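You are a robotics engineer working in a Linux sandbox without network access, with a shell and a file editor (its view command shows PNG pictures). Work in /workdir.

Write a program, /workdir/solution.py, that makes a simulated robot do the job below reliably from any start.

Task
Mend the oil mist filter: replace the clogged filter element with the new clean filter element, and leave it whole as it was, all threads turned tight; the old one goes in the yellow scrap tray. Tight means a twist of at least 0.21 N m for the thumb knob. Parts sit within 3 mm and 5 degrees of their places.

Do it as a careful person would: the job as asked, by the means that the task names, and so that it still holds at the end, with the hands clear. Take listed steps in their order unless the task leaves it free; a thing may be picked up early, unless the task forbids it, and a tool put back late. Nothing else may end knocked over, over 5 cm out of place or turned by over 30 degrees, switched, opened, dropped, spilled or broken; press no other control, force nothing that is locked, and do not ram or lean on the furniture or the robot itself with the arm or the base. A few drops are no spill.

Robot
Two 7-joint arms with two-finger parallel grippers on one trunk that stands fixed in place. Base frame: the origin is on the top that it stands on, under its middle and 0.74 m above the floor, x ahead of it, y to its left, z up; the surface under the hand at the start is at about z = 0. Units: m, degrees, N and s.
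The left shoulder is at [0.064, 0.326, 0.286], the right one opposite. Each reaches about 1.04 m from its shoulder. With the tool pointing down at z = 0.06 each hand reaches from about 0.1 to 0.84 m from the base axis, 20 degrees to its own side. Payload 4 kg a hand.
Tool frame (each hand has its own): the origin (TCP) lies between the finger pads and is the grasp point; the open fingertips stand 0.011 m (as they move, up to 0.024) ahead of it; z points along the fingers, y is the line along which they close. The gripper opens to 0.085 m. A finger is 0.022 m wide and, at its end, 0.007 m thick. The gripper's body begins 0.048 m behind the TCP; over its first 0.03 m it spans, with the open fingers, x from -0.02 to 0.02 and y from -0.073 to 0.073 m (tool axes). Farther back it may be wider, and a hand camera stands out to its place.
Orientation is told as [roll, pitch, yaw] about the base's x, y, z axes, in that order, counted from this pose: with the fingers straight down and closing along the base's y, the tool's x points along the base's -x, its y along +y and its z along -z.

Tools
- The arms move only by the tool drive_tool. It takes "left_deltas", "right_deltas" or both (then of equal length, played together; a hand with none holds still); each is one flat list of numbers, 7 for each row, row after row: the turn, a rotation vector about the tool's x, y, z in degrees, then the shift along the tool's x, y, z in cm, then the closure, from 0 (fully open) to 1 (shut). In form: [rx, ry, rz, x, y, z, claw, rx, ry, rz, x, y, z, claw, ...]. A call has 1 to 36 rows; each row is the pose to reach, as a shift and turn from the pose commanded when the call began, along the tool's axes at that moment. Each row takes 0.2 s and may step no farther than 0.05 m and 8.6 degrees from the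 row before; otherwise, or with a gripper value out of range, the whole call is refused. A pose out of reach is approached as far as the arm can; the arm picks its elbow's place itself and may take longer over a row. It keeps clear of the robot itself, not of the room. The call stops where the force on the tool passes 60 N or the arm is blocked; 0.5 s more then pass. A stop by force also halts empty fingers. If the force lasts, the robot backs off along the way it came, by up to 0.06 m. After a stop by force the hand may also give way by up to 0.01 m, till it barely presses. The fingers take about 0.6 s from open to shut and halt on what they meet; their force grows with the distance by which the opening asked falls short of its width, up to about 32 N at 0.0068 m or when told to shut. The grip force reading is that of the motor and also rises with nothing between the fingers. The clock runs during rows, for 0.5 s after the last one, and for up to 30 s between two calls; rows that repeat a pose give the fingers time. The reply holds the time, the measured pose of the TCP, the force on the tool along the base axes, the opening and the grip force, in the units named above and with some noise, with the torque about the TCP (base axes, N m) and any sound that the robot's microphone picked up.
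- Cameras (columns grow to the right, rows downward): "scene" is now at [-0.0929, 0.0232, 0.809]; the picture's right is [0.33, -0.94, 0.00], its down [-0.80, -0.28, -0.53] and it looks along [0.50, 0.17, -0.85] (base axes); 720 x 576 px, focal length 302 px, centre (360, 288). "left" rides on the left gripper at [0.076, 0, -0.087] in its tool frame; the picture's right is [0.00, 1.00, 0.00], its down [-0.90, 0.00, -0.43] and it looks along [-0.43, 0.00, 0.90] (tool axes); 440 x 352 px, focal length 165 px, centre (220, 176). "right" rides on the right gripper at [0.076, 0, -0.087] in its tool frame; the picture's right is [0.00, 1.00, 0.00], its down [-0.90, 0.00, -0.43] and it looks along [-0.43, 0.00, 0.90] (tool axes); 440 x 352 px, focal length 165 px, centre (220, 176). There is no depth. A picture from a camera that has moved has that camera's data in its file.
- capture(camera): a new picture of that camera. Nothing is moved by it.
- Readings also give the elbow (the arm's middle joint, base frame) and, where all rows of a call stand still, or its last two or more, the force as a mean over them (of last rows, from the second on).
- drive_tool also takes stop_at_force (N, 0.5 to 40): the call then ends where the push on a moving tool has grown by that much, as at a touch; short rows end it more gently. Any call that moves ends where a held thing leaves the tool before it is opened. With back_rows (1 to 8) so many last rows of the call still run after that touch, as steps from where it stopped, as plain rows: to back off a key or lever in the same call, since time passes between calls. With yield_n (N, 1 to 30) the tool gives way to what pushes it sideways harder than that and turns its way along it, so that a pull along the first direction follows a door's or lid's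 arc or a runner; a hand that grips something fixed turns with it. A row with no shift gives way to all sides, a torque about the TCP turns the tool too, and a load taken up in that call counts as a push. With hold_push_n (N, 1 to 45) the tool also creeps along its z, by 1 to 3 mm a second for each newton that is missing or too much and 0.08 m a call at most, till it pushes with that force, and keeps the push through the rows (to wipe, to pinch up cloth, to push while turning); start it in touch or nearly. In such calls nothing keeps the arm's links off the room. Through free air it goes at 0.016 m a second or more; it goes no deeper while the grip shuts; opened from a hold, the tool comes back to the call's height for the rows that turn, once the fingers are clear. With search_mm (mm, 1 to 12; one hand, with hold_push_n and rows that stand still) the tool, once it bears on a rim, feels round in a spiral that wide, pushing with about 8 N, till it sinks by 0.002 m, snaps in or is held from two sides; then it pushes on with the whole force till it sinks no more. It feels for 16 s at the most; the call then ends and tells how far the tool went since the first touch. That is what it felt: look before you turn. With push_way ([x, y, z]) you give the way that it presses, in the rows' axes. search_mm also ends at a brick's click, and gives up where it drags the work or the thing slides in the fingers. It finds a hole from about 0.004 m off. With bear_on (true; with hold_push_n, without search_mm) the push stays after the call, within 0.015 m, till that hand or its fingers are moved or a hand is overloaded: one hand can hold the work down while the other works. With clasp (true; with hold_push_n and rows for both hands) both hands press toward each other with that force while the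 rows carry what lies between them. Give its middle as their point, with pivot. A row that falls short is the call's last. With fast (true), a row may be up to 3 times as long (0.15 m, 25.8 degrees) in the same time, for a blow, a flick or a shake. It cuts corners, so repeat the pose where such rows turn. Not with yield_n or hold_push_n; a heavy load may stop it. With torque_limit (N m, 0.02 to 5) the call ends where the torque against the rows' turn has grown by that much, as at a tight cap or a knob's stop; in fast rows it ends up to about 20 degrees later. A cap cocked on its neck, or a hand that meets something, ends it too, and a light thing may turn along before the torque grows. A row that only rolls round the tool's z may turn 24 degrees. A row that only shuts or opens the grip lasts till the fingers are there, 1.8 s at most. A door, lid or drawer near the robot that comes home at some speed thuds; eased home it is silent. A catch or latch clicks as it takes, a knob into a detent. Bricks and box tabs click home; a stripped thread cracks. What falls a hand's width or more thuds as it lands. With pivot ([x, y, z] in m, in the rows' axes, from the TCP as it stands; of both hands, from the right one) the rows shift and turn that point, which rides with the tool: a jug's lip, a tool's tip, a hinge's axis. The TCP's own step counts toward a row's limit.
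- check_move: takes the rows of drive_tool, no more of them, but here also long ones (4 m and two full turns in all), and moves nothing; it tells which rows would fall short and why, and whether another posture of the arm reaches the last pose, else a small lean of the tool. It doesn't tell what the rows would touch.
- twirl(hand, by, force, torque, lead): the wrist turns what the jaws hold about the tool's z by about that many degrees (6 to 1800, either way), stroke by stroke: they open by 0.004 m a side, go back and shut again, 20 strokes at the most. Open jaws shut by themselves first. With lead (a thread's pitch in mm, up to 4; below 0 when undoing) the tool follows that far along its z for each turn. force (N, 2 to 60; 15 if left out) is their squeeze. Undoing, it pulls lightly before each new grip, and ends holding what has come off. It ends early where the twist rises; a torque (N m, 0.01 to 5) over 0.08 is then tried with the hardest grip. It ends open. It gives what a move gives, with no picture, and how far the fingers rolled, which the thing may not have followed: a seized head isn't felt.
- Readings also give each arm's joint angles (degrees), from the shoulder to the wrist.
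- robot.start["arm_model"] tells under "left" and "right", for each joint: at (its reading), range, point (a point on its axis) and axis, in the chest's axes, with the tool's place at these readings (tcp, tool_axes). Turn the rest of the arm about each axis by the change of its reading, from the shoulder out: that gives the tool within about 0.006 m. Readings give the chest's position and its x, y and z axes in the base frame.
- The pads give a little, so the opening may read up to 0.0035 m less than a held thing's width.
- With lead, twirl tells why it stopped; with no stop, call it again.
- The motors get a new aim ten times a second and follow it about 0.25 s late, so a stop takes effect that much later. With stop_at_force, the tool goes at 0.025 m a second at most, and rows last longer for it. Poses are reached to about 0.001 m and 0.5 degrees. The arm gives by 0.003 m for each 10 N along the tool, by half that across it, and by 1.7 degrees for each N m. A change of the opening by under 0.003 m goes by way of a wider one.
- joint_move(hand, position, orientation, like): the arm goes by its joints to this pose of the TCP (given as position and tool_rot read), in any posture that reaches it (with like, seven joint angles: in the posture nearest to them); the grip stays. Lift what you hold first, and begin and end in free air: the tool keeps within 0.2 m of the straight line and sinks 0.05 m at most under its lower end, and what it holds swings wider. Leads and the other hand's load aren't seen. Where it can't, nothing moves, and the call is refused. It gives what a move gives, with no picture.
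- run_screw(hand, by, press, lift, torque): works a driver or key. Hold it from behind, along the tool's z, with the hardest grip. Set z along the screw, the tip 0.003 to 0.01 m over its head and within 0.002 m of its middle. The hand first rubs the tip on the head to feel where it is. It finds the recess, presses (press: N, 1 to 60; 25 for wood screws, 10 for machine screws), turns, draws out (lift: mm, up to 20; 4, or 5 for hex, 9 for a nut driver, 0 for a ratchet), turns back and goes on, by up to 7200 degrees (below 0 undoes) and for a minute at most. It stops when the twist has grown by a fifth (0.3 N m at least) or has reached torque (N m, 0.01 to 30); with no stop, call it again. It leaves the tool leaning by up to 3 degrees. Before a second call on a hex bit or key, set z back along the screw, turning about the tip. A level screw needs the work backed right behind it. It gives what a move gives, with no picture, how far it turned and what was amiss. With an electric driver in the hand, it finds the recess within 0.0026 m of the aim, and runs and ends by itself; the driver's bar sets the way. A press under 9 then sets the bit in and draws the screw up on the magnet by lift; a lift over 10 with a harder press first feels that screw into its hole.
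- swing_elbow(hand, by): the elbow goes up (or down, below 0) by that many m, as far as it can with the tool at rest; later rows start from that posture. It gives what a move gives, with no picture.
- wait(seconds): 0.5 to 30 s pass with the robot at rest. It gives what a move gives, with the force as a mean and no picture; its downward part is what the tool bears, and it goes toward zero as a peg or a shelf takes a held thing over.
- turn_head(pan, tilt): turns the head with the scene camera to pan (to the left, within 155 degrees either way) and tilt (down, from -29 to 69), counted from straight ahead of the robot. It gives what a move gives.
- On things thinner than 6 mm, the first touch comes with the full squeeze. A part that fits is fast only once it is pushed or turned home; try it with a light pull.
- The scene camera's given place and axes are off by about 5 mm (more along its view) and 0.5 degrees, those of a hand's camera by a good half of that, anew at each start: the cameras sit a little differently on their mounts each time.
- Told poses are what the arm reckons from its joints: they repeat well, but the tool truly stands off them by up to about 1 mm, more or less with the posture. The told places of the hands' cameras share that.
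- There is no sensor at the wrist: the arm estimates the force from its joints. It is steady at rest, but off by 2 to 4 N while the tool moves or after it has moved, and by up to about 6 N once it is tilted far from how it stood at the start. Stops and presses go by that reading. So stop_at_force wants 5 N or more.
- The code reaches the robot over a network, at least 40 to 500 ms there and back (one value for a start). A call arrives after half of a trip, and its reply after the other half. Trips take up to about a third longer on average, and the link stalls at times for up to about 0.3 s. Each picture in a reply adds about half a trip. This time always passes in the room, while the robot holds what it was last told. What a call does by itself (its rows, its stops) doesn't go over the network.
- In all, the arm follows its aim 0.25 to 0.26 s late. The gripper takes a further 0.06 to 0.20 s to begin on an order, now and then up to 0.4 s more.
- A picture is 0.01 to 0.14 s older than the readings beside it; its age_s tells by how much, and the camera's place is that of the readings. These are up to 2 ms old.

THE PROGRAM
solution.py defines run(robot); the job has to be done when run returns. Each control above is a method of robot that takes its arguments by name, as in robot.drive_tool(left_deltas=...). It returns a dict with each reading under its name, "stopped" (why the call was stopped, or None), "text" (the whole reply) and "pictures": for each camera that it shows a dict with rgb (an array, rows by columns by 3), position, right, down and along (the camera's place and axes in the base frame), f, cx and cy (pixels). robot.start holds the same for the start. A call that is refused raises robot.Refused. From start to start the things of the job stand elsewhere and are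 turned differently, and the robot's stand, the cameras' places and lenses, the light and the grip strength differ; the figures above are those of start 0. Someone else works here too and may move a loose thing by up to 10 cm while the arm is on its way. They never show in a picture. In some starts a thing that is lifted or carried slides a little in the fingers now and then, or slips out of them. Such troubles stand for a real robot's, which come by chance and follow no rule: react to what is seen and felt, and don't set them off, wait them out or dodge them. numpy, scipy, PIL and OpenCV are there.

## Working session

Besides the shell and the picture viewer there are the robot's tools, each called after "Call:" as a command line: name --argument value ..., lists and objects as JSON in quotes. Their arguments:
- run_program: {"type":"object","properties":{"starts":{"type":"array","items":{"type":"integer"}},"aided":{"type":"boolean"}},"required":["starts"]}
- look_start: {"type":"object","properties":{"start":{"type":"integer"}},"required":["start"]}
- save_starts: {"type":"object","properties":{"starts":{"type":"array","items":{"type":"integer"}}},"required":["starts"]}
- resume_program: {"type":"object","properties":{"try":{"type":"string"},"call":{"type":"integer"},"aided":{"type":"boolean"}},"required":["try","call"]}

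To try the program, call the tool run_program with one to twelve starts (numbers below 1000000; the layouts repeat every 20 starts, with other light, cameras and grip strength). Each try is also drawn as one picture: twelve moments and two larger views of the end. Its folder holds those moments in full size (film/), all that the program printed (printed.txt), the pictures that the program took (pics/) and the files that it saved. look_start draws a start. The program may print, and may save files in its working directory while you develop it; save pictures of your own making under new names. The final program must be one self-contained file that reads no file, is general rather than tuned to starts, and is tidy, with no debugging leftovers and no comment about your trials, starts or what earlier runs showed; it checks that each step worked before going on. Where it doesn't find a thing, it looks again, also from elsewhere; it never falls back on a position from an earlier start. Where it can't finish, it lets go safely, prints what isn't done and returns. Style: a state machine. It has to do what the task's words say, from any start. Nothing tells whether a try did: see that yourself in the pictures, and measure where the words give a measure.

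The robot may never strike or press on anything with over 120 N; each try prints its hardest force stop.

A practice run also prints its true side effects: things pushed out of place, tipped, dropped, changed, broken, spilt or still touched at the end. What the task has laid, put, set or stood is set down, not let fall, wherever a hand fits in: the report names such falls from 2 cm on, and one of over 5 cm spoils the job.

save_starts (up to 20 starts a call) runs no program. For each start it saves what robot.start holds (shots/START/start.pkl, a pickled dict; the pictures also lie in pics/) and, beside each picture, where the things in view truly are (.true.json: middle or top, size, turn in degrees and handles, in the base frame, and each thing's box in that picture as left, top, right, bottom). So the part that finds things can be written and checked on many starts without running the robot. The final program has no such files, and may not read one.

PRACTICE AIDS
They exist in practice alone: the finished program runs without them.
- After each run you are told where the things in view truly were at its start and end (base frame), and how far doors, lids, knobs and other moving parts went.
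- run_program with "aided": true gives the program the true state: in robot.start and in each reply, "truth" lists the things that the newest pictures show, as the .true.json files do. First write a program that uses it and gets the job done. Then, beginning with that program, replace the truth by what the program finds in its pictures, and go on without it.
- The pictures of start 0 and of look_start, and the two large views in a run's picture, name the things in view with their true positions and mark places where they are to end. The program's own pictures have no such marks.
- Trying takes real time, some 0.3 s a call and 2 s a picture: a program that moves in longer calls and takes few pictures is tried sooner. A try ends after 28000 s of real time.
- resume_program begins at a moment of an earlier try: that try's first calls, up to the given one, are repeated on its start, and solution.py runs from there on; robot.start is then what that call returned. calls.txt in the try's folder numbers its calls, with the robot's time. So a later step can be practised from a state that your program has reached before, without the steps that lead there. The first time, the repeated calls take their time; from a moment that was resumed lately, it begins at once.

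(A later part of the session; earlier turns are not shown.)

```bash
cd /workdir; head -c 29000 src/c_job.py
```

```text
# ------------------------------------------------------------------------------------- bench

CLEAR_HEIGHT = 0.168
FAIR_SCORE, GOOD_SCORE, PLAIN_SCORE = 0.3, 0.42, 0.6


def is_upright(part):
    return part.rotation[2, 2] > 0.995


def is_level(rotation):
    """Whether a part in this attitude stands or lies square on a level top."""
    return not 0.001 < abs(rotation[2, 2]) < 0.9999


def is_perched(thing):
    return thing.points()[:, 2].min() > PLATE_TOP + 0.008


def half_height(part, rotation):
    """How high a part's middle is over its lowest point."""
    level = np.hypot(rotation[0, 2], rotation[1, 2])
    return (part.height * abs(rotation[2, 2]) + part.diameter * level) / 2


def in_sight(view):
    """The middle and the radius of the stretch of bench that a camera shows well."""
    return view.position, 1.1 * view.position[2]


class Bench:
    """What is known of the things on the table, kept up to date from pictures."""

    def __init__(self, link, arms):
        self.link, self.arms = link, arms
        self.parts = make_parts()
        self.stand, self.tray, self.leaflet = make_furniture()
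        self.stack = list(self.parts[1:])
        self.head_post = [lathe((0, 0.12), (0.04, 0.12)), tube([0, 0, 0.1], [-0.15, 0, 0.75], 0.07),
                          grid(span(-0.06, 0.07), [-0.035, 0, 0.035], span(0, 0.17, 0.02))]
        self.clutter = np.zeros((0, 3))

    def known(self, things, but=None):
        return [thing for thing in things if thing is not but and thing.centre is not None]

    def stand_middle(self):
        """The stand's foot ring and rod."""
        if self.stand.centre is None:
            return []
        return [lathe((PLATE_TOP, 0.07), (0.044, 0.07)) + self.stand.centre,
                lathe((0.044, 0.007), (ROD_TOP, 0.007)) + self.stand.centre]

    def obstacles(self, arm, but):
        """Points on everything that this arm's hand has to keep off."""
        other, = (each for each in self.arms if each is not arm)
        things = self.known([*self.parts, self.stand, self.tray, self.leaflet], but)
        edge = grid(span(0, 0.8, 0.02), BENCH_CORNERS[:1, 1], span(0, 0.6, 0.02))
        return np.concatenate([thing.points() for thing in things] + self.stand_middle() + self.head_post
                              + [edge, arm.column(), other.column()] + other.resting_room())

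    def capture(self, arm=None):
        """A new view from a hand's camera or, with no arm, from the head's."""
        camera = arm.side if arm else "scene"
        picture = self.link.call("capture", camera=camera)["pictures"][camera]
        robot = list(self.head_post)
        for each in self.arms:
            robot += [each.column()] + (each.hand()[:8] if each is arm else each.links() + each.hand())
        return View(picture, arm.mount if arm else np.zeros(6), robot)

    def masked(self, views, thing, perched=False):
        """The views with the robot left out and, unless the thing sits on them, the other things."""
        clouds = []
        if not perched:
            others = self.known([*self.parts, self.leaflet], thing)
            clouds = [other.points() for other in others] + self.stand_middle()
        if not perched and isinstance(thing, Part):
            side = grid([-0.069, 0.069], [0.061, 0.069], [0, PLATE_TOP]) @ self.stand.rotation.T
            clouds += [side @ turn("z", yaw) + self.stand.centre for yaw in range(0, 360, 90)]
        return [view.hide(clouds) for view in views]

    def note(self, thing, centre, rotation):
        thing.centre, thing.rotation = centre, rotation
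        if thing is self.stand:
            for part in self.stack:
                part.centre, part.rotation = at_height(centre, part.seat), np.eye(3)

    def likeness(self, view, thing, slack=0.003):
        """The score for a thing being just where it is thought to be."""
        views = self.masked([view], thing, is_perched(thing))
        return match(views, thing, thing.centre[None], thing.rotation, slack)[0]

    def find_flat(self, view, thing, middle, radius):
        """The (score, centre, rotation) of the stand, the tray or the leaflet."""
        yaws = {self.stand: range(0, 90, 9), self.tray: range(0, 180, 9), self.leaflet: range(-32, 33, 4)}
        views = self.masked([view], thing)
        _, centre, rotation = search(views, thing, around(middle, radius, 0.01, [0]),
                                     [turn("z", yaw) for yaw in yaws[thing]], 0.01)
        return refine(views, thing, centre, rotation, spin=8)

    def find_again(self, view, thing, radius):
        """The (score, centre, rotation) of a thing that may have been slid along the table."""
        if not isinstance(thing, Part):
            return self.find_flat(view, thing, thing.centre, radius)
        views = self.masked([view], thing, is_perched(thing))
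        centres = around(thing.centre, radius, 0.004, [thing.centre[2]])
        _, centre, rotation = search(views, thing, centres, [thing.rotation], 0.004)
        return refine(views, thing, centre, rotation)

    def find_anyhow(self, views, part, middle, radius, ruled_out=()):
        """The (score, centre, rotation) of a part that may stand, lean or lie, or sit on something."""
        attitudes = [turn("yz", [tilt, yaw]) for tilt, yaws in (
            (0, [0]), (22, range(0, 360, 60)), (60, range(0, 360, 30)), (90, range(0, 180, 15)))
            for yaw in yaws]

        def best(centres, rotation, perched):
            for place in ruled_out:
                centres = centres[apart(centres, place) > 0.03]
            return (*search(views, part, centres, [rotation], 0.004), perched)

        def merit(find):
            return find[0] + 0.08 * is_level(find[2])

        self.masked(views, part)
        finds = [best(around(middle, radius, 0.005, half_height(part, rotation) + span(0, PLATE_TOP)),
                      rotation, False) for rotation in attitudes]
        if part.handled:
            self.masked(views, part, perched=True)
            perches = [around(self.stand.centre, 0.025, 0.005, span(part.seat, ROD_TOP + part.height / 2, 0.005))]
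            perches += [around(other.centre, 0.02, 0.005, [other.points()[:, 2].max() + part.height / 2])
                        for other in self.known(self.parts) if other.colour != part.colour]
            finds += [best(np.concatenate(perches), rotation, True) for rotation in attitudes[:7]]
        return max((refine(self.masked(views, part, perched), part, centre, rotation,
                           rise=0.005, tilt=0 if is_level(rotation) else 12, spin=12)
                    for _, centre, rotation, perched in sorted(finds, key=merit)[-5:]), key=merit)

    def refresh(self, view, but=None):
        """Follow the things that are plainly no longer where they were; tells if there were any."""
        moved = False
        loose = [part for part in self.parts if part not in self.stack]
        for thing in self.known([self.stand, self.tray, *loose], but):
            if self.likeness(view, thing, 0.012) > 0.5 or sample(view.seen, view.project(thing.points())).mean() < 0.6:
                continue
            score, centre, rotation = self.find_again(view, thing, 0.12)
            if score > PLAIN_SCORE and apart(centre, thing.centre) > 0.03 * view.depth(centre):
                self.note(thing, centre, rotation)
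                moved = True
        return moved

    def sight_stand(self, view):
        """Measure the stand from close above; tells how far it has moved."""
        score, centre, rotation = self.find_again(view, self.stand, 0.12)
        if score < GOOD_SCORE:
            raise Mishap("the filter stand is not under the hand")
        shift = apart(centre, self.stand.centre)
        if shift > 0.0008:
            self.note(self.stand, centre, rotation)
        return shift

    def map_clutter(self, view):
        """Note where the table is not seen to be bare wood."""
        green = view.log[..., 1]
        relief = cv2.morphologyEx(green, cv2.MORPH_GRADIENT, np.ones((3, 3), np.uint8))
        coloured = sum(view.maps[colour] for colour in ("grey", "blue", "red", "yellow"))
        bare = np.float32((coloured < 0.5) & (relief < 0.22))
        places = around(*in_sight(view), 0.003, [0])
        self.clutter = places[sample(bare, view.project(places)) < 0.5]

    def free_spots(self, part, worker):
        """Places on the table for a part: roomy ones near the filter come first."""
        spots = around(worker.shoulder, 0.64, 0.01, [0])
        reach = apart(spots, worker.shoulder)
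        spots = spots[(0.29 < reach) & (reach < 0.64) & (spots[:, 0] > 0.13)
                      & (spots[:, 1] > BENCH_CORNERS[0, 1] + 0.13)]
        obstacles = self.obstacles(worker, part)
        low = np.concatenate([self.clutter, obstacles[obstacles[:, 2] < 0.1]])
        tall = obstacles[(0.1 <= obstacles[:, 2]) & (obstacles[:, 2] < 0.2)]
        room = np.minimum(cKDTree(low[:, :2]).query(spots[:, :2])[0] - part.diameter / 2,
                          cKDTree(tall[:, :2]).query(spots[:, :2])[0] - 0.08)
        order = np.argsort(apart(spots, self.stand.centre) - 15 * np.minimum(room, 0.05))
        return spots[order[room[order] > 0.012]]

    def tray_spots(self, arm):
        """Places on the tray's floor that this arm reaches, from the middle outward."""
        spots = grid(span(-0.04, 0.04, 0.02), [-0.018, 0, 0.018], [TRAY_FLOOR])
        spots = spots[np.argsort(apart(spots, UP))] @ self.tray.rotation.T + self.tray.centre
        return [spot for spot in spots if 0.245 < apart(spot, arm.shoulder) < 0.68]

    def over_stand(self, part):
        return apart(part.centre, self.stand.centre) < 0.03 and part.centre[2] > 0.05

    def in_tray(self, part):
        local = (part.centre - self.tray.centre) @ self.tray.rotation
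        return np.all(abs(local) < [0.058, 0.04, 0.04])

    def out_of_the_way(self, part):
        others = self.known([*self.parts, self.tray], part)
        return (apart(part.centre, self.stand.centre) > 0.1
                and all(apart(part.centre, other.centre) > 0.065 for other in others))


# --------------------------------------------------------------------------------------- job

THREAD_PITCH = 0.001
THREAD_START = 0.143
TIGHT_TORQUE = 0.4
GRIP_SLACK = 0.018
VISITS_PER_STEP = 12


class Goal(Enum):
    TABLE = "stand the {} on the table"
    TRAY = "put the {} in the scrap tray"
    ROD = "fit the {} on the filter"


class State(Enum):
    SURVEY = auto()
    CALIBRATE = auto()
    NEXT_STEP = auto()
    APPROACH = auto()
    SEARCH = auto()
    STUDY = auto()
    GRASP = auto()
    UNSCREW = auto()
    LIFT = auto()
    TURN_UP = auto()
    SET_DOWN = auto()
    MOUNT = auto()
    TIGHTEN = auto()
    CHECK_SEAT = auto()
    RECOVER = auto()
    GIVE_UP = auto()
    FINISH = auto()
    DONE = auto()


class Job:
    """The state machine: each state is the method of its name and gives the next state."""

    def __init__(self, robot):
        self.link = Link(robot)
        self.arms = Arm(self.link, "right", 16), Arm(self.link, "left", 59)
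        self.bench = Bench(self.link, self.arms)
        self.clean, self.clogged, *covers = self.bench.parts
        self.knob = covers[-1]
        self.steps = ([(self.clean, Goal.TABLE)] + [(part, Goal.TABLE) for part in covers[::-1]]
                      + [(self.clogged, Goal.TRAY)] + [(part, Goal.ROD) for part in (self.clean, *covers)]
                      + [(self.clogged, Goal.TRAY)])
        self.worker = self.arm = self.arms[0]  # the arm for the filter, and the one now at work
        self.hold = None                       # the held part's centre and rotation in the tool's axes
        self.aim = None                        # the pose in which the part is to be grasped
        self.part, self.goal = self.steps[0]
        self.width = self.part.diameter        # how wide the part is between the fingers
        self.failed_grasps, self.failed_spots, self.ruled_out = [], [], []
        self.visits = Counter()

    def run(self):
        state = State.SURVEY
        while state is not State.DONE:
            name = state.name.lower()
            self.visits[state] += 1
            try:
                if self.visits[state] > VISITS_PER_STEP:
                    raise Stuck("this was tried too often")
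                state = getattr(self, name)()
            except Mishap as mishap:
                print(f"In {name}: {mishap}")
                if state not in (State.SURVEY, State.FINISH):
                    state = State.RECOVER
            except Stuck as reason:
                print(f"In {name}: {reason}")
                state = State.GIVE_UP

    # ------------------------------------------------------------------------------ states

    def survey(self):
        """Clear the view and find the leaflet, the filter, the tray and the bare table."""
        for arm in self.arms:
            arm.move(arm.station(arm.azimuth(arm.position), 0.28, 0.26), step=0.03)
            arm.swing(*arm.rest)
        bench = self.bench
        for view in self.lookouts():
            for thing in (bench.leaflet, bench.stand, bench.tray):
                if thing.centre is None:
                    score, centre, rotation = bench.find_flat(view, thing, *in_sight(view))
                    if score > GOOD_SCORE:
                        bench.note(thing, centre, rotation)
            if not len(bench.clutter):
                bench.map_clutter(view)
            if len(bench.known([bench.stand, bench.tray])) == 2:
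                return State.CALIBRATE
        raise Stuck("the filter or the scrap tray was not found")

    def calibrate(self):
        """Look at the filter from several sides: this gives its axis and the camera's true mount."""
        bench, stand = self.bench, self.bench.stand
        arm = self.worker = self.choose_worker()
        self.travel(arm, *self.over_rod(0.2))
        views = [bench.capture(arm)]
        if bench.sight_stand(views[0]) > 0.03:
            return State.CALIBRATE
        arm.move(*self.over_rod(0.182), step=0.02)
        low, high = self.sweep()
        for angle in (0, high, low - high):
            arm.roll(-angle)
            views.append(bench.capture(arm))
        things = [stand] + [part for part in bench.stack if part is self.knob]

        def model(changes):
            outlines = []
            for view in views:
                view.correct(changes[3:])
                outlines += [(view, thing.colour, thing.corners @ (turn("z", changes[2]) @ thing.rotation).T
                              + thing.centre + [*changes[:2], 0]) for thing in things]
            return outlines

        bench.masked(views, stand, perched=True)
        changes = fit(model, [0.01, 0.01, 5] + [0.003] * 3 + [0.3] * 3)
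        model(changes)
        bench.note(stand, stand.centre + [*changes[:2], 0], turn("z", changes[2]) @ stand.rotation)
        if min(bench.likeness(view, stand) for view in views) < GOOD_SCORE:
            return State.CALIBRATE
        arm.mount, arm.calibrated = changes[3:], True
        return State.SEARCH if self.part.centre is None else State.APPROACH

    def next_step(self):
        self.steps.pop(0)
        self.visits.clear()
        self.failed_grasps, self.failed_spots, self.ruled_out = [], [], []
        if not self.steps:
            return State.FINISH
        self.part, self.goal = self.steps[0]
        return State.APPROACH

    def approach(self):
        """Come down over the part in two stages, making sure at each that it is still there."""
        bench, part = self.bench, self.part
        self.worker = self.choose_worker()
        if not self.worker.calibrated:
            return State.CALIBRATE
        arm, position, rotation, self.width = self.plan_grasp()
        reach = position - part.centre
        self.travel(arm, position, rotation)
        for close in (False, True):
            if close:
                arm.move(part.centre + reach + 0.045 * UP, rotation, step=0.015)
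            view = bench.capture(arm)
            if not close and bench.refresh(view, but=part):
                return State.APPROACH
            if part in bench.stack:
                if bench.sight_stand(view) > 0.01:
                    return State.APPROACH
                break
            score, centre, _ = bench.find_again(view, part, 0.12)
            if score < FAIR_SCORE:
                return State.SEARCH if self.visits[State.STUDY] else State.STUDY
            shift, part.centre = apart(centre, part.centre), centre
            if shift > 0.012:
                return State.STUDY
            if close and part.strayed and part.ledge:
                part.upturned = on_end(part.rotation) and shows_underside(view, part)
            if self.goal_is_met(handy=arm is self.worker and rotation[2, 2] < -0.995):
                return State.NEXT_STEP
        self.aim = part.centre + reach, rotation
        return State.UNSCREW if part is self.knob and self.is_centred() else State.GRASP

    def search(self):
        """Look for the part from one place after another; an early find has to be a plain one."""
        bench, part = self.bench, self.part
        finds = []
        for view in self.lookouts():
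            bench.refresh(view, but=part)
            finds.append(bench.find_anyhow([view], part, *in_sight(view), self.ruled_out))
            score, centre, rotation = max(finds, key=lambda find: find[0])
            if score > (PLAIN_SCORE if len(finds) < 3 else GOOD_SCORE):
                bench.note(part, centre, rotation)
                return State.STUDY
        raise Stuck(f"the {part.name} was not found")

    def study(self):
        """Tell from three close views just where the part is and how it lies."""
        bench, part = self.bench, self.part
        self.ruled_out.append(part.centre)
        arm, stations = self.viewpoints(part.centre)
        views = []
        for position, rotation in stations:
            self.travel(arm, position, rotation)
            views.append(bench.capture(arm))
        if not views:
            return State.SEARCH
        score, centre, rotation = bench.find_anyhow(views, part, part.centre, 0.13)
        if score < FAIR_SCORE:
            return State.SEARCH
        self.ruled_out, part.strayed = [], True
        axis = rotation[:, 2] * np.sign(rotation[2, 2] or 1)
        bench.note(part, centre, tipped(axis if axis[2] < 0.985 else UP))
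        if is_level(part.rotation):
            levels = np.array([TRAY_FLOOR] if bench.in_tray(part) else [0, PLATE_TOP])
            error = min(centre[2] - half_height(part, part.rotation) - levels, key=abs)
            part.centre = centre - error * UP * (error < 0.0075)
        seated = self.is_centred() and abs(centre[2] - part.seat) < 0.003
        if self.goal is Goal.ROD and seated and part is not self.knob and not self.visits[State.CHECK_SEAT]:
            return State.CHECK_SEAT
        return State.APPROACH

    def grasp(self):
        arm, (position, rotation) = self.arm, self.aim
        self.failed_grasps.append(rotation)
        self.close_on_part(position, rotation)
        self.failed_grasps.pop()
        offset = (self.part.centre - arm.position) @ arm.rotation
        self.hold = offset * [1, 0, 1], rotation.T @ self.part.rotation
        return State.LIFT

    def unscrew(self):
        """Undo the knob stroke by stroke, until it follows a light pull."""
        arm, knob = self.arm, self.knob
        low, high = self.sweep()
        arm.roll(arm.twist(arm.position, arm.rotation) - low)
        self.close_on_part(*self.over_rod(self.grasp_height(knob), low))
        offset = (knob.centre - arm.position) @ arm.rotation
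        rise = THREAD_PITCH * (high - low) / 360
        for _ in range(int(0.011 / rise)):
            if arm.roll(low - high, -rise):
                raise Mishap("the hand was stopped while undoing the knob")
            knob.centre = knob.centre + rise * UP
            if knob.centre[2] - knob.height / 2 > THREAD_START - 0.0015 and self.follows_pull():
                self.hold = offset * [1, 0, 1], FINGERS_DOWN
                return State.LIFT
            arm.grip(knob.diameter + 0.012)
            arm.roll(high - low)
            arm.grip(0)
        raise Mishap("the knob has not come off")

    def lift(self):
        """Take the part up, and choose by how it lies in the hand what to do with it."""
        arm, part, axis = self.arm, self.part, self.hold[1][:, 2]
        on_rod = self.bench.over_stand(part)
        part.handled, part.resting = True, False
        if part in self.bench.stack:
            self.bench.stack.remove(part)
        top = at_height(arm.position, max(self.safe_height(arm), arm.position[2]))
        if arm.move(top, step=0.02, guard=15 if on_rod else None):
            arm.move(self.aim[0], step=0.003, guard=TOUCH)
            self.release(part.centre)
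            raise Mishap(f"the {part.name} caught on the rod")
        self.check_grip()
        if part.upturned or abs(axis[0]) > 0.7 and part is not self.clogged:
            return State.TURN_UP
        ready = self.goal is Goal.ROD and arm is self.worker and axis[2] < -0.995
        return State.MOUNT if ready else State.SET_DOWN

    def turn_up(self):
        """Hand a lying or upturned part over, top first, to the other hand held level."""
        giver, part = self.arm, self.part
        taker, = (arm for arm in self.arms if arm is not giver)
        meeting, across = np.array([0.35, 0.06, 0.265]), np.array([0.0, taker.mirror, 0.0])
        giving = facing(bearing(across))
        if on_end(self.hold[1]):
            giving = pointing(-across, [0.6, 0, 1])
        axis = giving @ self.hold[1][:, 2]
        axis *= np.sign(axis @ across)
        giving = Rotation.align_vectors([across], [axis])[0].as_matrix() @ giving
        taking = pointing(across, giving[:, 1] * np.sign(giving[0, 1]))
        give_at = meeting - giving @ self.hold[0]
        take_at = meeting - (self.grasp_height(part) - part.centre[2]) * across
        self.travel(giver, *giver.rest)
        self.pass_over(taker, take_at - 0.06 * across, taking)
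        self.pass_over(giver, give_at + 0.03 * across, giving)
        giver.move(give_at, giving)
        self.check_grip()
        taker.grip(part.diameter + 2 * GRIP_SLACK)
        if taker.move(take_at, taking, step=0.004, guard=10):
            raise Mishap("the hands touched")
        taker.grip(0)
        if not self.grips_part(taker):
            taker.grip(part.diameter + 2 * GRIP_SLACK)
            raise Mishap(f"the second hand missed the {part.name}")
        self.arm, self.hold = taker, ((meeting - take_at) @ taking, FINGERS_DOWN)
        giver.grip(part.diameter + GRIP_SLACK)
        self.part_hands()
        return State.SET_DOWN

    def set_down(self):
        """Set the part in the tray or on a free spot, by touch, and see that it stays."""
        bench, arm, part = self.bench, self.arm, self.part
        centre, position, rotation = self.plan_place()
        self.failed_spots.append(centre)
        self.travel(arm, position, rotation)
        if bench.refresh(self.look_past_part(), but=part):
            return State.SET_DOWN
        arm.move(position + 0.032 * UP, rotation, step=0.012)
        if not arm.move(position - 0.016 * UP, rotation, step=0.0025, guard=TOUCH):
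            raise Mishap(f"the {part.name} met no support")
        if arm.position[2] > position[2] + 0.022:
            raise Mishap(f"something is under the {part.name}")
        self.release(centre)
        view = bench.capture(arm)
        score, part.centre, _ = bench.find_again(view, part, 0.02)
        if score < FAIR_SCORE or apart(part.centre, centre) > 0.012:
            return State.STUDY
        part.resting = True
        return State.NEXT_STEP if self.goal_is_met(handy=True) else State.APPROACH

    def mount(self):
        """Lower the part over the rod, feeling for the hole wherever it stops short."""
        bench, arm, part = self.bench, self.arm, self.part
        self.travel(arm, *self.over_rod(0))
        view = self.look_past_part()
        if bench.sight_stand(view) > 0.01:
            return State.MOUNT if self.choose_worker() is arm else State.SET_DOWN
        if self.visits[State.SET_DOWN] % 3 < 2 and not self.measure_hold(view):
            return State.SET_DOWN
        seat, tolerance, widths = at_height(bench.stand.centre, part.seat), 0.003, (3, 4, 5, 0)
        if part is self.knob:
            seat[2], widths = THREAD_START + part.height / 2, (3, 0)
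            tolerance = -np.inf if self.visits[State.TIGHTEN] else 0.0002
        position, rotation = self.carrying_pose(seat, arm.azimuth(seat))
        above = at_height(position, arm.position[2] - 0.006)
        arm.move(above, rotation)
        for width in widths:
            arm.move(at_height(arm.position, position[2] - 0.012), rotation, step=0.003, guard=TOUCH)
            if arm.position[2] < position[2] + tolerance or not width:
                break
            arm.roll(0, hold_push_n=8, search_mm=width)
        if arm.position[2] > position[2] + 0.004:
            self.rise(arm, guard=15)
            return State.SET_DOWN
        if part is self.knob:
            return State.TIGHTEN
        self.release(seat)
        return State.CHECK_SEAT

    def tighten(self):
        """Start the knob on its thread, run it down, and finish at the set torque."""
        arm, knob = self.arm, self.knob
        low, high = self.sweep()
        arm.roll(-low, 0.0015)
        if self.follows_pull():
            return State.MOUNT if self.visits[State.TIGHTEN] % 2 else State.SET_DOWN
        foot = THREAD_START + THREAD_PITCH * low / 360
        self.hold = None
        self.bench.note(knob, at_height(self.bench.stand.centre, foot + knob.height / 2), np.eye(3))
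        arm.grip(knob.diameter + 0.012)
        arm.move(*self.over_rod(self.grasp_height(knob), low))
        fall = THREAD_PITCH * (high - low) / 360
        while knob.centre[2] - fall > knob.seat + THREAD_PITCH / 2:
            arm.roll(low - high)
            arm.grip(0)
            stopped = arm.roll(high - low, fall, torque_limit=0.3)
            arm.grip(knob.diameter + 0.012)
            knob.centre = knob.centre - fall * UP
            if stopped:
                break
        arm.roll(low)
        arm.raise_elbow(15)
        for _ in range(4):
            reply = self.link.call("twirl", hand=arm.side, by=720, force=20, torque=TIGHT_TORQUE,
                                   lead=1000 * THREAD_PITCH)
            if "rose to the torque" in (reply["stopped"] or ""):
                arm.opening = knob.diameter + GRIP_SLACK
                return State.CHECK_SEAT
        raise Mishap("the knob did not come tight")

    def check_seat(self):
        """See that the part is centred on the rod, and feel that its top is as low as it should be."""
        bench, arm, part = self.bench, self.worker, self.part
        self.travel(arm, *self.over_rod(0))
        view = bench.capture(arm)
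        bench.sight_stand(view)
        bench.note(part, at_height(bench.stand.centre, part.seat), np.eye(3))
        if bench.likeness(view, part) < FAIR_SCORE:
            return State.STUDY
        arm.opening = 0.018
        position, rotation = self.over_rod(part.seat + part.height / 2 + finger_reach(arm.opening))
        arm.move(position + 0.02 * UP, rotation)
        touched = arm.move(position - 0.005 * UP, rotation, step=0.002, guard=TOUCH)
        seated = touched and abs(arm.position[2] - position[2]) < 0.0022
        arm.move(position + 0.02 * UP, rotation)
        if not seated:
            return State.STUDY
        bench.stack.append(part)
        return State.NEXT_STEP

    def recover(self):
        """After a mishap, get clear and go on from where the part really is."""
        arm, part = self.arm, self.part
        self.link.call("wait", seconds=1.5)
        if self.hold is not None and not self.grips_part(arm):
            self.hold, part.centre = None, at_height(arm.position, part.height / 2)
            self.failed_spots = []
        if self.hold is None:
            arm.grip(self.width + GRIP_SLACK)
        if apart(*(each.position for each in self.arms)) < 0.17:
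            self.part_hands()
        self.rise(arm, guard=15)
        if self.visits[State.RECOVER] > 1:
            self.bench.refresh(next(self.lookouts()), but=part)
        if self.hold is not None:
            return State.SET_DOWN
        if part.centre is None or self.ruled_out:
            return State.SEARCH
        return State.APPROACH if part in self.bench.stack else State.STUDY

    def give_up(self):
        """Set down what is held, bring the hands clear and tell what is left to do."""
        if self.steps and self.goal is Goal.TRAY and self.hold is None and self.bench.in_tray(self.part):
            if not self.ruled_out:
                return State.NEXT_STEP
        for action in (self.set_down, self.low
```

```bash
cd /workdir; tail -c +29001 src/c_job.py
```

```text
er_here, self.clear_hands):
            if self.hold is not None or action == self.clear_hands:
                try:
                    action()
                except (Mishap, Stuck) as trouble:
                    print(f"While letting go: {trouble}")
        left = dict.fromkeys(goal.value.format(part.name) for part, goal in self.steps)
        print(f"Not done: {'; '.join(left) or 'move the hands clear'}.")
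        return State.DONE

    def finish(self):
        self.clear_hands()
        print("The filter is whole and tight, with the clean element in it and the old one in the tray.")
        return State.DONE

    # ---------------------------------------------------------------------------- planning

    def choose_worker(self):
        """The arm that can stand upright over the filter, from its foot to above the rod."""
        centre = self.bench.stand.centre
        for arm in self.arms:
            rotation = facing(arm.azimuth(centre))
            if all(arm.posture(at_height(centre, z), rotation) is not None for z in (0.09, 0.24)):
                return arm
        raise Stuck("the filter is out of reach")

    def over_rod(self, z, twist=0):
        centre = self.bench.stand.centre
        return at_height(centre, z), facing(self.worker.azimuth(centre) + twist)

    def sweep(self):
        """The least and the greatest twist to which the hand is free to turn on the knob."""
        obstacles = self.bench.obstacles(self.worker, self.knob)
        obstacles = obstacles[obstacles[:, 2] > CLEAR_HEIGHT]
        boxes = hand_boxes(self.knob.diameter, WIDE_OPEN)
        limits = []
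        for way in (-1, 1):
            blocked = (twist for twist in range(45, 125, 5)
                       if gaps(boxes, *self.over_rod(0.17, way * (twist + 5)), obstacles).min() < 0.02)
            limits.append(way * next(blocked, 125))
        return limits

    def is_centred(self):
        return apart(self.part.centre, self.bench.stand.centre) < 0.004 and is_upright(self.part)

    def goal_is_met(self, handy):
        """Whether the part may stay where it was just seen; handy if it is easy to take from there."""
        part = self.part
        if self.goal is Goal.TRAY:
            return part.resting and self.bench.in_tray(part)
        clear = part.resting or self.bench.out_of_the_way(part)
        return self.goal is Goal.TABLE and handy and clear and is_upright(part)

    @staticmethod
    def tip_level(part):
        """How high the fingertips are over the middle of a part that is held by its upper end."""
        return max(0.002 - part.height / 2, part.height / 2 - 0.024)

    def grasp_height(self, part):
        return part.centre[2] + self.tip_level(part) + finger_reach(part.diameter)

    def safe_height(self, arm):
        """The TCP's height at which the hand and its load pass over the filter."""
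        if self.hold is None or arm is not self.arm:
            return CLEAR_HEIGHT + 0.022
        return CLEAR_HEIGHT + self.hold[0][2] + half_height(self.part, self.hold[1]) + 0.002

    def awkwardness(self, arm, position, rotation, width, obstacles):
        """The cost of grasping or releasing the part in this pose; infinite if it cannot be done."""
        overhead = at_height(position, CLEAR_HEIGHT + self.part.height)
        if arm.posture(position, rotation) is None or arm.posture(overhead, rotation) is None:
            return np.inf
        boxes = hand_boxes(width, min(width + GRIP_SLACK, WIDE_OPEN))
        lowest = position[2] + min((grid(*boxes[0]) * [1, side, 1] @ rotation[2]).min() for side in (1, -1))
        room = gaps(boxes, position, rotation, obstacles[obstacles[:, 2] > lowest])
        room = np.minimum(room, gaps(boxes, overhead, rotation, obstacles[obstacles[:, 2] > CLEAR_HEIGHT]))
        if lowest < 0 or room.min() < 0.001:
            return np.inf
        failures = sum(abs(rotation[:, 1] @ failed[:, 1]) > 0.9 for failed in self.failed_grasps)
        tight = ramp(room, np.array([0.008, 0.008, 0.01, 0.015, 0.025, 0.025]), 0).sum()
        return 4 * tight + 3 * failures + (arm.twist(position, rotation) / 70) ** 2

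    def grasps(self, arm):
        """The (position, rotation, width, cost) of each way to close the fingers on the part."""
        part, axis = self.part, self.part.rotation[:, 2]
        if on_end(part.rotation):
            upward = axis * np.sign(axis[2])
            tips = part.centre + self.tip_level(part) * upward
            ways = [(tips, tipped(upward) @ turn("z", arm.azimuth(tips) + twist), part.diameter, 0)
                    for twist in range(-135, 136, 15)]
        else:
            inset = max(part.height / 2 - 0.015, 0) * (part is not self.clogged)
            ways = [(part.centre + inset * end - depth * UP, turn("z", bearing(end)), part.diameter, cost)
                    for end in (axis, -axis) for depth, cost in ((0.011, 0), (0.003, 3))]
            upward = unit(UP - axis[2] * axis)
            ways += [(part.centre, pointing(upward, np.cross(end, UP)), part.height, 7) for end in (axis, -axis)]
        for tips, frame, width, cost in ways:
            for lean in (0, -10, 10, -20, 20, -30, 30):
                rotation = frame @ FINGERS_DOWN @ turn("y", lean)
                corner = 0.011 * abs(np.sin(np.radians(lean))) * frame[:, 2]
                yield (tips + corner - finger_reach(width) * rotation[:, 2], rotation, width,
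                       cost + 2 * (lean != 0) + abs(lean) / 10)

    def plan_grasp(self):
        """The (arm, position, rotation, width) that suit the part best."""
        if self.part in self.bench.stack:
            return self.worker, *self.over_rod(self.grasp_height(self.part)), self.part.diameter
        options = []
        for arm in self.arms:
            obstacles = self.bench.obstacles(arm, self.part)
            detour = 3 * (arm is not self.worker) + 9 * (self.goal is Goal.TRAY and not self.bench.tray_spots(arm))
            options += [(self.awkwardness(arm, *grasp, obstacles) + cost + detour, arm, *grasp)
                        for *grasp, cost in self.grasps(arm)]
        for cost, arm, position, rotation, width in sorted(options, key=lambda option: option[0]):
            if np.isfinite(cost) and self.has_way(arm, position, rotation):
                return arm, position, rotation, width
        raise Stuck(f"no hand can get at the {self.part.name}")

    def carrying_pose(self, centre, heading):
        """The tool's pose that has the held part's middle at centre, and its axis upright or level."""
        offset, attitude = self.hold
        axis = FINGERS_DOWN @ attitude[:, 2]
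        upward = axis * np.sign(axis[2]) if on_end(attitude) else UP - axis[2] * axis
        rotation = turn("z", heading) @ tipped(upward).T @ FINGERS_DOWN
        position = centre - rotation @ offset
        foot = centre[2] - half_height(self.part, rotation @ attitude)
        tips = position[2] + finger_reach(self.width) * rotation[2, 2] - 0.011 * abs(rotation[2, 0])
        return position + max(foot + 0.0005 - tips, 0) * UP, rotation

    def plan_place(self):
        """Where the held part is to rest, and the tool's pose for it."""
        bench, arm, part = self.bench, self.arm, self.part
        obstacles = bench.obstacles(arm, part)
        spots = [spot for spot in bench.free_spots(part, self.worker) if 0.2 < apart(spot, arm.shoulder) < 0.68]
        if self.goal is Goal.TRAY:
            spots = bench.tray_spots(arm) + spots
        for failed in self.failed_spots:
            spots = [spot for spot in spots if apart(spot, failed) > (0.015 if spot[2] else 0.05)]
        for spot in spots[:300]:
            centre = spot + (part.height if on_end(self.hold[1]) else part.diameter) / 2 * UP
            poses = [self.carrying_pose(centre, arm.azimuth(spot) + twist) for twist in range(-120, 121, 20)]
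            costs = [self.awkwardness(arm, *pose, self.width, obstacles) for pose in poses]
            if np.isfinite(min(costs)) and self.has_way(arm, *poses[np.argmin(costs)]):
                return centre, *poses[np.argmin(costs)]
        raise Stuck(f"there is no room for the {part.name}")

    def viewpoints(self, centre):
        """An arm and up to three of its poses that look at this place from different sides."""
        plans = []
        for arm in sorted(self.arms, key=lambda each: each is not self.worker):
            frame, distance = turn("z", arm.azimuth(centre)), apart(centre, arm.shoulder)
            middle = arm.station(arm.azimuth(centre), np.clip(distance, 0.24, 0.66), self.safe_height(arm))
            obstacles, poses = self.bench.obstacles(arm, self.part), []
            for shift in ((0, 0), (-0.09, 0.07), (-0.09, -0.07), (0, -0.08), (0, 0.08), (-0.15, 0), (0.07, 0)):
                pose = middle + frame @ [*shift, 0], frame @ FINGERS_DOWN
                if self.is_free(arm, *pose, obstacles) and self.has_way(arm, *pose):
                    poses.append(pose)
            plans.append((min(len(poses), 3) - 20 * abs(distance - np.clip(distance, 0.24, 0.66)), arm, poses[2::-1]))
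        return max(plans, key=lambda plan: plan[0] if plan[2] else -np.inf)[1:]

    @staticmethod
    def is_free(arm, position, rotation, obstacles):
        boxes = hand_boxes(WIDE_OPEN, WIDE_OPEN)
        return arm.posture(position, rotation) is not None and gaps(boxes, position, rotation, obstacles).min() > 0.015

    def ways(self, arm, position, rotation):
        """Routes to high over a pose, the widest first, each with the hand's room along it."""
        end = at_height(position, max(position[2], self.safe_height(arm)))
        obstacles = self.bench.obstacles(arm, self.part)
        obstacles = obstacles[obstacles[:, 2] > CLEAR_HEIGHT]
        boxes = hand_boxes(WIDE_OPEN, WIDE_OPEN)
        for radius in (1, 0.5, 0.42, 0.34, 0.27):
            poses = arm.route(end, rotation, radius)
            yield poses, np.array([gaps(boxes, *pose, obstacles).min() for pose in poses])

    def has_way(self, arm, position, rotation):
        return any(np.all(room > 0.002) for _, room in self.ways(arm, position, rotation))

    # ------------------------------------------------------------------------------ moving

    def rise(self, arm, guard=None):
        if arm.position[2] < self.safe_height(arm) - 0.003:
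            if arm.move(at_height(arm.position, self.safe_height(arm)), step=0.03, guard=guard):
                raise Mishap("the hand is held down")

    def send_to_rest(self, arm):
        if apart(arm.position, arm.rest[0]) > 0.02:
            self.pass_over(arm, *arm.rest)

    def clear_hands(self):
        for arm in self.arms:
            self.send_to_rest(arm)

    def travel(self, arm, position, rotation):
        """Put the other arm to rest, and bring this one high over a pose."""
        for other in self.arms:
            if other is not arm:
                self.send_to_rest(other)
        self.arm = arm
        self.pass_over(arm, position, rotation)
        if self.hold is not None:
            self.check_grip()

    def pass_over(self, arm, position, rotation):
        """Go round the shoulder to high over a pose, drawing the hand in as far as the way needs."""
        self.rise(arm)
        if self.hold is None or arm is not self.arm:
            arm.opening = WIDE_OPEN
        poses, _ = min(self.ways(arm, position, rotation), key=lambda way: round((ramp(way[1], 0.03, 0) ** 2).sum(), 1))
        arm.follow(poses)

    def part_hands(self):
        """Draw the idle hand back from a handover and bring it to rest."""
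        idle, = (arm for arm in self.arms if arm is not self.arm)
        idle.move(idle.position - 0.05 * idle.rotation[:, 2])
        self.send_to_rest(idle)

    def lookouts(self):
        """Views of the table: from the head, from the hands at rest, then from many other places."""
        self.clear_hands()
        self.link.call("turn_head", pan=10, tilt=64)
        yield self.bench.capture()
        yield from map(self.bench.capture, self.arms)
        right, left = self.arms
        for arm, azimuth, radius in ((right, 45, 0.35), (right, 65, 0.45), (right, 65, 0.62), (right, 45, 0.52),
                                     (right, 10, 0.55), (right, 10, 0.25), (left, -55, 0.3), (left, -10, 0.26),
                                     (left, 40, 0.26), (left, 80, 0.26), (left, 40, 0.5)):
            pose = arm.station(azimuth, radius, 0.22), facing(azimuth)
            if self.is_free(arm, *pose, self.bench.obstacles(arm, self.part)) and self.has_way(arm, *pose):
                self.travel(arm, *pose)
                yield self.bench.capture(arm)

    # ---------------------------------------------------------------------------- handling

    def grips_part(self, arm):
        return abs(arm.reading("grip_width") - self.width + 0.001) < 0.0045

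    def check_grip(self):
        if not self.grips_part(self.arm):
            raise Mishap(f"the {self.part.name} is not in the fingers")

    def close_on_part(self, position, rotation):
        arm = self.arm
        arm.opening = min(self.width + GRIP_SLACK, WIDE_OPEN)
        arm.move(position + (0.006 + min(2 * half_height(self.part, self.part.rotation), 0.036)) * UP, rotation)
        if arm.move(position, rotation, step=0.004, guard=8) and arm.position[2] > position[2] + 0.003:
            raise Mishap(f"the fingers met something over the {self.part.name}")
        arm.grip(0)
        self.check_grip()

    def release(self, centre):
        arm, part = self.arm, self.part
        self.bench.note(part, centre, arm.rotation @ self.hold[1])
        self.hold, self.failed_spots = None, []
        arm.grip(self.width + GRIP_SLACK)
        arm.move(arm.position + 0.05 * UP, step=0.015)
        arm.grip(WIDE_OPEN)

    def follows_pull(self):
        """Whether the gripped knob comes along when the hand draws back a little."""
        before = self.arm.position[2]
        self.arm.roll(0, -0.005)
        if self.arm.position[2] > before + 0.002:
            return True
        self.arm.roll(0, 0.005)
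        return False

    def look_past_part(self):
        arm, (offset, attitude) = self.arm, self.hold
        self.bench.note(self.part, arm.position + arm.rotation @ offset, arm.rotation @ attitude)
        return self.bench.capture(arm)

    def measure_hold(self, view):
        """See how the part sits in the fingers by now; tells whether that is well enough."""
        arm, part = self.arm, self.part
        views = self.bench.masked([view], part, perched=True)
        slid = part.centre + np.outer(span(-0.016, 0.016, 0.002), arm.rotation[:, 2])
        _, centre, _ = search(views, part, slid, [part.rotation], 0.002)
        score, centre, _ = refine(views, part, centre, part.rotation, rise=0.005)
        slide = (centre - part.centre) @ arm.rotation * [1, 0, 1]
        slide *= (abs(slide) > 0.003) & (score > FAIR_SCORE)
        self.hold = self.hold[0] + slide, self.hold[1]
        return not slide.any() if part is self.knob else abs(slide[0]) < 0.005

    def lower_here(self):
        arm = self.arm
        arm.move(at_height(arm.position, finger_reach(0)), step=0.004, guard=TOUCH)
        self.release(arm.position + arm.rotation @ self.hold[0])


def run(robot):
    Job(robot).run()
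```

```bash
cd /workdir; cat dev/rec.py; cat dev/pic.py; cat dev/wrap.py; cat dev/faults.py; cat /tmp/plan.py; cat dev/lg.sh; cat dev/ed1.py; ls runs | tail -40
```

```text
import sys,pickle,glob,os
sys.path.insert(0,'/workdir/dev')
from mock import *
from mont import mont
np.set_printoptions(precision=1,suppress=True,linewidth=220)
def records(d):
    f=open(d+'/rec.pkl','rb');st=pickle.load(f);out=[]
    while True:
        try: out.append(pickle.load(f))
        except EOFError: return st,out
def tr(r):
    t=r.get('truth') or [];return {x['name']:x for x in (t.get('things',t) if isinstance(t,dict) else t)}
def states(d):
    """call number -> state line"""
    cur=None;S={}
    for l in open(d+'/log.txt'):
        if l.startswith('=='): cur=l
        elif l.split() and l.split()[0].isdigit(): S[int(l.split()[0])]=cur
    return S
def captures(d):
    st,R=records(d);S=states(d);rd=dict(st)
    for n,(name,k,r) in enumerate(R,1):
        if isinstance(r,str): continue
        rd.update(r)
        if name=='capture': yield n,k['camera'],S[n],dict(rd),tr(r)
NAMES=[p.name for p in make_parts()]
def partof(line): return next(n for n in NAMES if n in line)
def tool(rd,side): return np.array(rd[side+'_position']),turn('xyz',rd[side+'_tool_rot'])@np.diag([-1.,1,-1])
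def overlay(v,clouds,S=5,half=48,at=None):
    c=np.round(v.project(clouds[0]).mean(0) if at is None else at).astype(int)-half
    M=np.array([[S,0,(0.5-c[0])*S-.5],[0,S,(0.5-c[1])*S-.5]],float)
    im=cv2.warpAffine((v.rgb[:,:,::-1]*(0.6+0.4*v.seen[...,None])).astype(np.uint8),M,(int(2*half*S),int(2*half*S)),flags=cv2.INTER_CUBIC)
    for k,P in enumerate(clouds):
        for a in outline(v.project(P)[None],50,64)[0][0]: cv2.circle(im,tuple(np.round(M[:,:2]@a+M[:,2]).astype(int).tolist()),1,[(0,255,0),(0,0,255),(255,0,255)][k%3],-1)
    return im
def mount_of(d,side='right'):
    """camera mount from the calibration pictures"""
    cs=[c for c in captures(d) if 'CALIBRATE' in c[2] and c[1]==side][:4]
    if not cs: return np.zeros(6)
    st=make_furniture()[0];kn=make_parts()[-1];t=cs[-1][4]['filter stand'];st.centre=at_height(t['centre'],0);st.rotation=turn('z',t['yaw']);kn.centre=at_height(st.centre,kn.seat)
    views=[viewof(c) for c in cs]
    def model(ch):
        o=[]
        for v in views:
            v.correct(ch[3:]);o+=[(v,t.colour,t.corners@(turn('z',ch[2])@t.rotation).T+t.centre+[*ch[:2],0]) for t in (st,kn)]
        return o
    return fit(model,[.01,.01,5]+[.003]*3+[.3]*3)[3:]
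def jobof(c,mount=None):
    class R:
        start=c[3];Refused=KeyError
        def capture(s,camera): return c[3]
    j=Job(R());b=j.bench
    for th,k,o in((b.stand,'filter stand',0),(b.tray,'yellow scrap tray',0),(b.leaflet,'filter leaflet',90)):
        b.note(th,*((at_height(c[4][k]['centre'],0),turn('z',c[4][k]['yaw']+o)) if k in c[4] else (np.array([2.,2,0]),np.eye(3))))
    if mount is not None: j.arms[0].mount=mount
    return j
def viewof(c,mount=None):
    j=jobof(c,mount);return j.bench.capture({'right':j.arms[0],'left':j.arms[1],'scene':None}[c[1]])
class Replay:
    """feeds the recorded replies to the program as it was run (sol of that run), up to a call"""
    class Refused(Exception): pass
    def __init__(s,d,upto): s.start,s.R=records(d);s.n=0;s.upto=upto
    def __getattr__(s,name):
        def f(**k):
            if s.n>=s.upto: raise KeyboardInterrupt
            nm,_,r=s.R[s.n];s.n+=1;assert nm==name,(s.n,nm,name);return r
        return f
def replay(d,upto):
    j=Job(Replay(d,upto))
    try: j.run()
    except KeyboardInterrupt: pass
    return j
def full(v,clouds):
    im=(v.rgb[:,:,::-1]*(0.6+0.4*v.seen[...,None])).astype(np.uint8)
    for k,P in enumerate(clouds):
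        P=P[v.depth(P)>.02]
        if len(P)>2: cv2.polylines(im,[cv2.convexHull(np.round(v.project(P)).astype(np.int32))],True,[(0,255,0),(0,0,255),(255,0,255)][k%3])
    return im
from rec import *
# usage: run:call[:map] ...
ims=[];labs=[]
for a in sys.argv[2:]:
    d,n,*m=a.split(':');c=next(c for c in captures('runs/'+d) if c[0]>=int(n));v=viewof(c)
    im=np.dstack([v.maps[m[0]]*255]*3) if m else np.asarray(c[3]['pictures'][c[1]]['rgb'])[:,:,::-1]
    ims.append(np.ascontiguousarray(im).astype(np.uint8));labs.append(f'{d}:{c[0]}')
mont(ims,'v/a.png',int(sys.argv[1]),labels=labs)


# ---- dev wrapper
import pickle as _pk, time as _tm, traceback as _tb, builtins as _bi
_T0=_tm.time();_log=open('log.txt','w');_rec=open('rec.pkl','wb')
np.set_printoptions(precision=4,suppress=True,linewidth=250)
def L(*a): _bi.print(*a,file=_log,flush=True)
_np=[]
def print(*a):
    L('PRINT',*a);_np.append(1)
    if len(_np)<7 and 'injected' not in a[0] or a[0][:3]!='In ': _bi.print(*[str(x)[:90] for x in a])
class _Proxy:
    def __init__(s,robot):
        s.r=robot;s.start=robot.start;s.Refused=robot.Refused;s.n=0;s.job=None;s.T={};s.hook=None
        _pk.dump({k:v for k,v in robot.start.items() if k!='pictures'},_rec)
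    def __getattr__(s,name):
        def f(**k):
            if s.hook: s.hook(name,k)
            s.n+=1
            if s.n>MAXCALLS or _tm.time()-_T0>MAXTIME: raise SystemExit('watchdog')
            try: r=getattr(s.r,name)(**k)
            except s.Refused as e:
                _pk.dump((name,k,str(e)),_rec);raise
            _pk.dump((name,k,r),_rec);_rec.flush()
            side=k.get('hand') or ('left' if 'left_deltas' in k else 'right' if 'right_deltas' in k else s.job.arm.side)
            if name=='capture':
                t=r.get('truth') or [];T={x['name']:x for x in (t.get('things',t) if isinstance(t,dict) else t)};s.T.update(T)
                x=T.get(s.job.part.name) if s.job.steps else None;st=T.get('filter stand')
                L(s.n,'  capture',k['camera'],*( ['true',x['centre'],x['foot_top_z'],'tilt',x['tilt'],'yaw',x['yaw']] if x else []),*(['stand',st['centre'][:2],st['yaw']] if st else []))
            else:
                a={q:(np.round(v[-7:],2).tolist(),len(v)//7) if 'deltas' in q else np.round(v,3).tolist() if isinstance(v,list) else v for q,v in k.items() if q!='hand'}
                extra=[l for l in r['text'].split('\n') if l and not l.startswith(('left_','right_','stopped','time','chest','head'))]
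                L(s.n,'  ',side[0].upper(),name[:5],*[v if 'deltas' in q else f'{q}={v}' for q,v in a.items()],'-> t',round(r['time']),r[side+'_position'],r[side+'_tool_rot'],'F',r[side+'_ft_force'],'Tz',r[side+'_wrist_torque'][2],'w',r[side+'_grip_width'],'j3',round(r[side+'_joint angles'][2]),r['stopped'] or '',extra or '')
            return r
        return f
def run(robot):
    p=_Proxy(robot);j=p.job=Job(p);tr=[]
    for st in State:
        if st is not State.DONE:
            def w(f=getattr(j,st.name.lower()),st=st):
                tr.append(st.name.lower())
                L('==',st.name,*([j.part.name,j.goal.name,j.part.centre,j.part.rotation[:,2]] if j.steps else []),'stand',j.bench.stand.centre,'hold',None if j.hold is None else j.hold[0],'rt',round(_tm.time()-_T0))
                p.state=st
                return f()
            setattr(j,st.name.lower(),w)
    setup(j,p)
    try: j.run()
    except (Exception,SystemExit): L(_tb.format_exc());_bi.print(_tb.format_exc()[-500:])
    s=' '.join(tr).replace('approach grasp lift','agl').replace(' next_step',' |').replace('agl set_down |','S').replace('agl mount check_seat |','M')
    L('TRACE',p.n,s);_bi.print(p.n,'calls',round(_tm.time()-_T0),'s:',s[:500])
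MAXCALLS=520;MAXTIME=1800
def setup(j,p): pass

_STARTS={0: [0.4411, -0.1295, 0.289], 1: [0.3749, 0.0296, 0.2891], 2: [0.3739, -0.0406, 0.2886], 3: [0.3695, -0.0713, 0.327], 4: [0.3755, -0.0228, 0.3575], 5: [0.4506, -0.0905, 0.289], 6: [0.3758, 0.0195, 0.3496], 7: [0.3753, 0.0293, 0.289], 8: [0.3744, 0.0348, 0.2888], 9: [0.4282, -0.1677, 0.3281], 10: [0.3731, 0.0529, 0.2899], 11: [0.3763, -0.0063, 0.2893], 12: [0.3751, -0.0279, 0.2891], 13: [0.3766, -0.0013, 0.2885], 14: [0.374, 0.04, 0.2889], 15: [0.438, -0.1426, 0.2894], 16: [0.3751, 0.034, 0.2892], 17: [0.3762, 0.0094, 0.3117], 18: [0.3727, 0.0524, 0.3548], 19: [0.4541, -0.0737, 0.2893]}

MAXCALLS=1100;MAXTIME=3600
PLANS={}
def setup(j,p):
    n=min(_STARTS,key=lambda k:np.linalg.norm(np.subtract(_STARTS[k],p.start['right_position'])))
    plan=list(PLANS.get(n,[]));L('PLAN',n,plan)
    lift=j.lift
    def lifted():
        nxt=lift()
        for f in plan:
            kind,name,goal=f[:3]
            if name in j.part.name and j.goal.name==goal and nxt is not State.TURN_UP:
                plan.remove(f);L('FAULT',f)
                if kind=='flip': return State.TURN_UP
                where,off,z,tilt=f[3:];a=j.arm
                c={'stand':j.bench.stand.centre,'tray':j.bench.tray.centre}.get(where)
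                if c is None: c=j.bench.free_spots(j.part,j.worker)[0]
                c=c+turn('z',a.azimuth(c))@[*off,0];R=facing(a.azimuth(c))
                j.travel(a,c,R);R=R@turn('y',tilt);j.pass_over(a,c,R)
                try: a.move(at_height(c,z)-R@j.hold[0],R)
                except Mishap: pass
                a.grip(WIDE_OPEN);a.move(at_height(a.position,.22));a.move(a.position,facing(a.azimuth(c)));a.grip(0)
                raise Mishap('injected drop')
        return nxt
    j.lift=lifted
def _fl(*names): return [('flip',n,'TABLE') for n in names]
def _d(n,g,off,z=.19,t=40,w='stand'): return ('drop',n,g,w,off,z,t)
PLANS={15:_fl('knob','hood','housing')+[_d('clogged','TRAY',(0,-.11))],
 14:_fl('knob','hood','housing')+[_d('clogged','TRAY',(0,-.11))],
 3:[_d('knob','TABLE',(0,-.08)),_d('hood','TABLE',(0,.07)),_d('charcoal','TABLE',(0,-.07)),_d('housing','TABLE',(0,-.07)),_d('seal','TABLE',(0,.06))],
 9:[_d('knob','ROD',(0,-.04)),_d('hood','ROD',(0,.035)),_d('charcoal','ROD',(0,-.03)),_d('housing','ROD',(0,-.04)),_d('seal','ROD',(0,.02)),_d('clean','ROD',(0,.03))],
 18:[_d('knob','ROD',(0,-.01),t=0),_d('hood','ROD',(0,.01),t=0),_d('charcoal','ROD',(0,-.01),t=0),_d('housing','ROD',(0,-.01),.21,0),_d('seal','ROD',(0,.01),t=0),_d('clean','ROD',(0,.012),.2,0)],
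 5:[_d('knob','TABLE',(0,-.02),t=0),_d('hood','TABLE',(0,.02),t=0),_d('charcoal','TABLE',(0,-.02),t=0),_d('housing','TABLE',(0,-.025),.21,0),_d('seal','TABLE',(0,.02),t=0),_d('clogged','TRAY',(0,-.025),.2,0)],
 0:[_d('housing','TABLE',(0,.05),.21,0,'tray'),_d('seal','TABLE',(0,0),.18,0,'tray'),_d('clogged','TRAY',(0,.045),.2,20,'tray')],
}
#!/bin/bash
# usage: lg.sh rundir from to
awk -v a=$2 -v b=$3 '{ if ($1 ~ /^[0-9]+$/) n=$1; if (n>=a && n<=b) print }' /workdir/runs/$1/log.txt | sed -E 's/\["(right|left) joints allow[^"]*"\]?//; s/; the commanded pose is now the measured one//; s/-?0\.0, /0, /g; s/  +/ /g; s/, /,/g; s/stop_at_force/saf/; s/ \((right|left) hand\)//' | cut -c1-${4:-230}
import re
def sub(path, pairs):
    s=open(path).read()
    for a,b in pairs:
        assert s.count(a)==1,(path,s.count(a),a)
        s=s.replace(a,b)
    open(path,'w').write(s)
def meth(path,name,text,indent='    '):
    """replace a whole function or method"""
    s=open(path).read()
    m=re.search(rf'^{indent}def {name}\(.*?\n(?=\n*(?:{indent}[^ \n]|[^ \n])|\Z)',s,re.S|re.M)
    assert m,name
    open(path,'w').write(s[:m.start()]+text.lstrip('\n')+s[m.end():])
A,B,C='/workdir/src/a_see.py','/workdir/src/b_arm.py','/workdir/src/c_job.py'
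008_start4
008_start7
008_start8
009_start1
009_start17
009_start19
009_start9
010_start0
010_start1
010_start14
010_start15
010_start17
010_start19
010_start2
010_start3
010_start4
010_start5
010_start6
010_start9
011_start10
011_start11
011_start12
011_start13
011_start14
011_start15
011_start16
011_start17
011_start4
011_start6
011_start7
011_start8
012_start0
012_start1
012_start12
012_start14
012_start15
012_start18
012_start3
012_start5
012_start9
```

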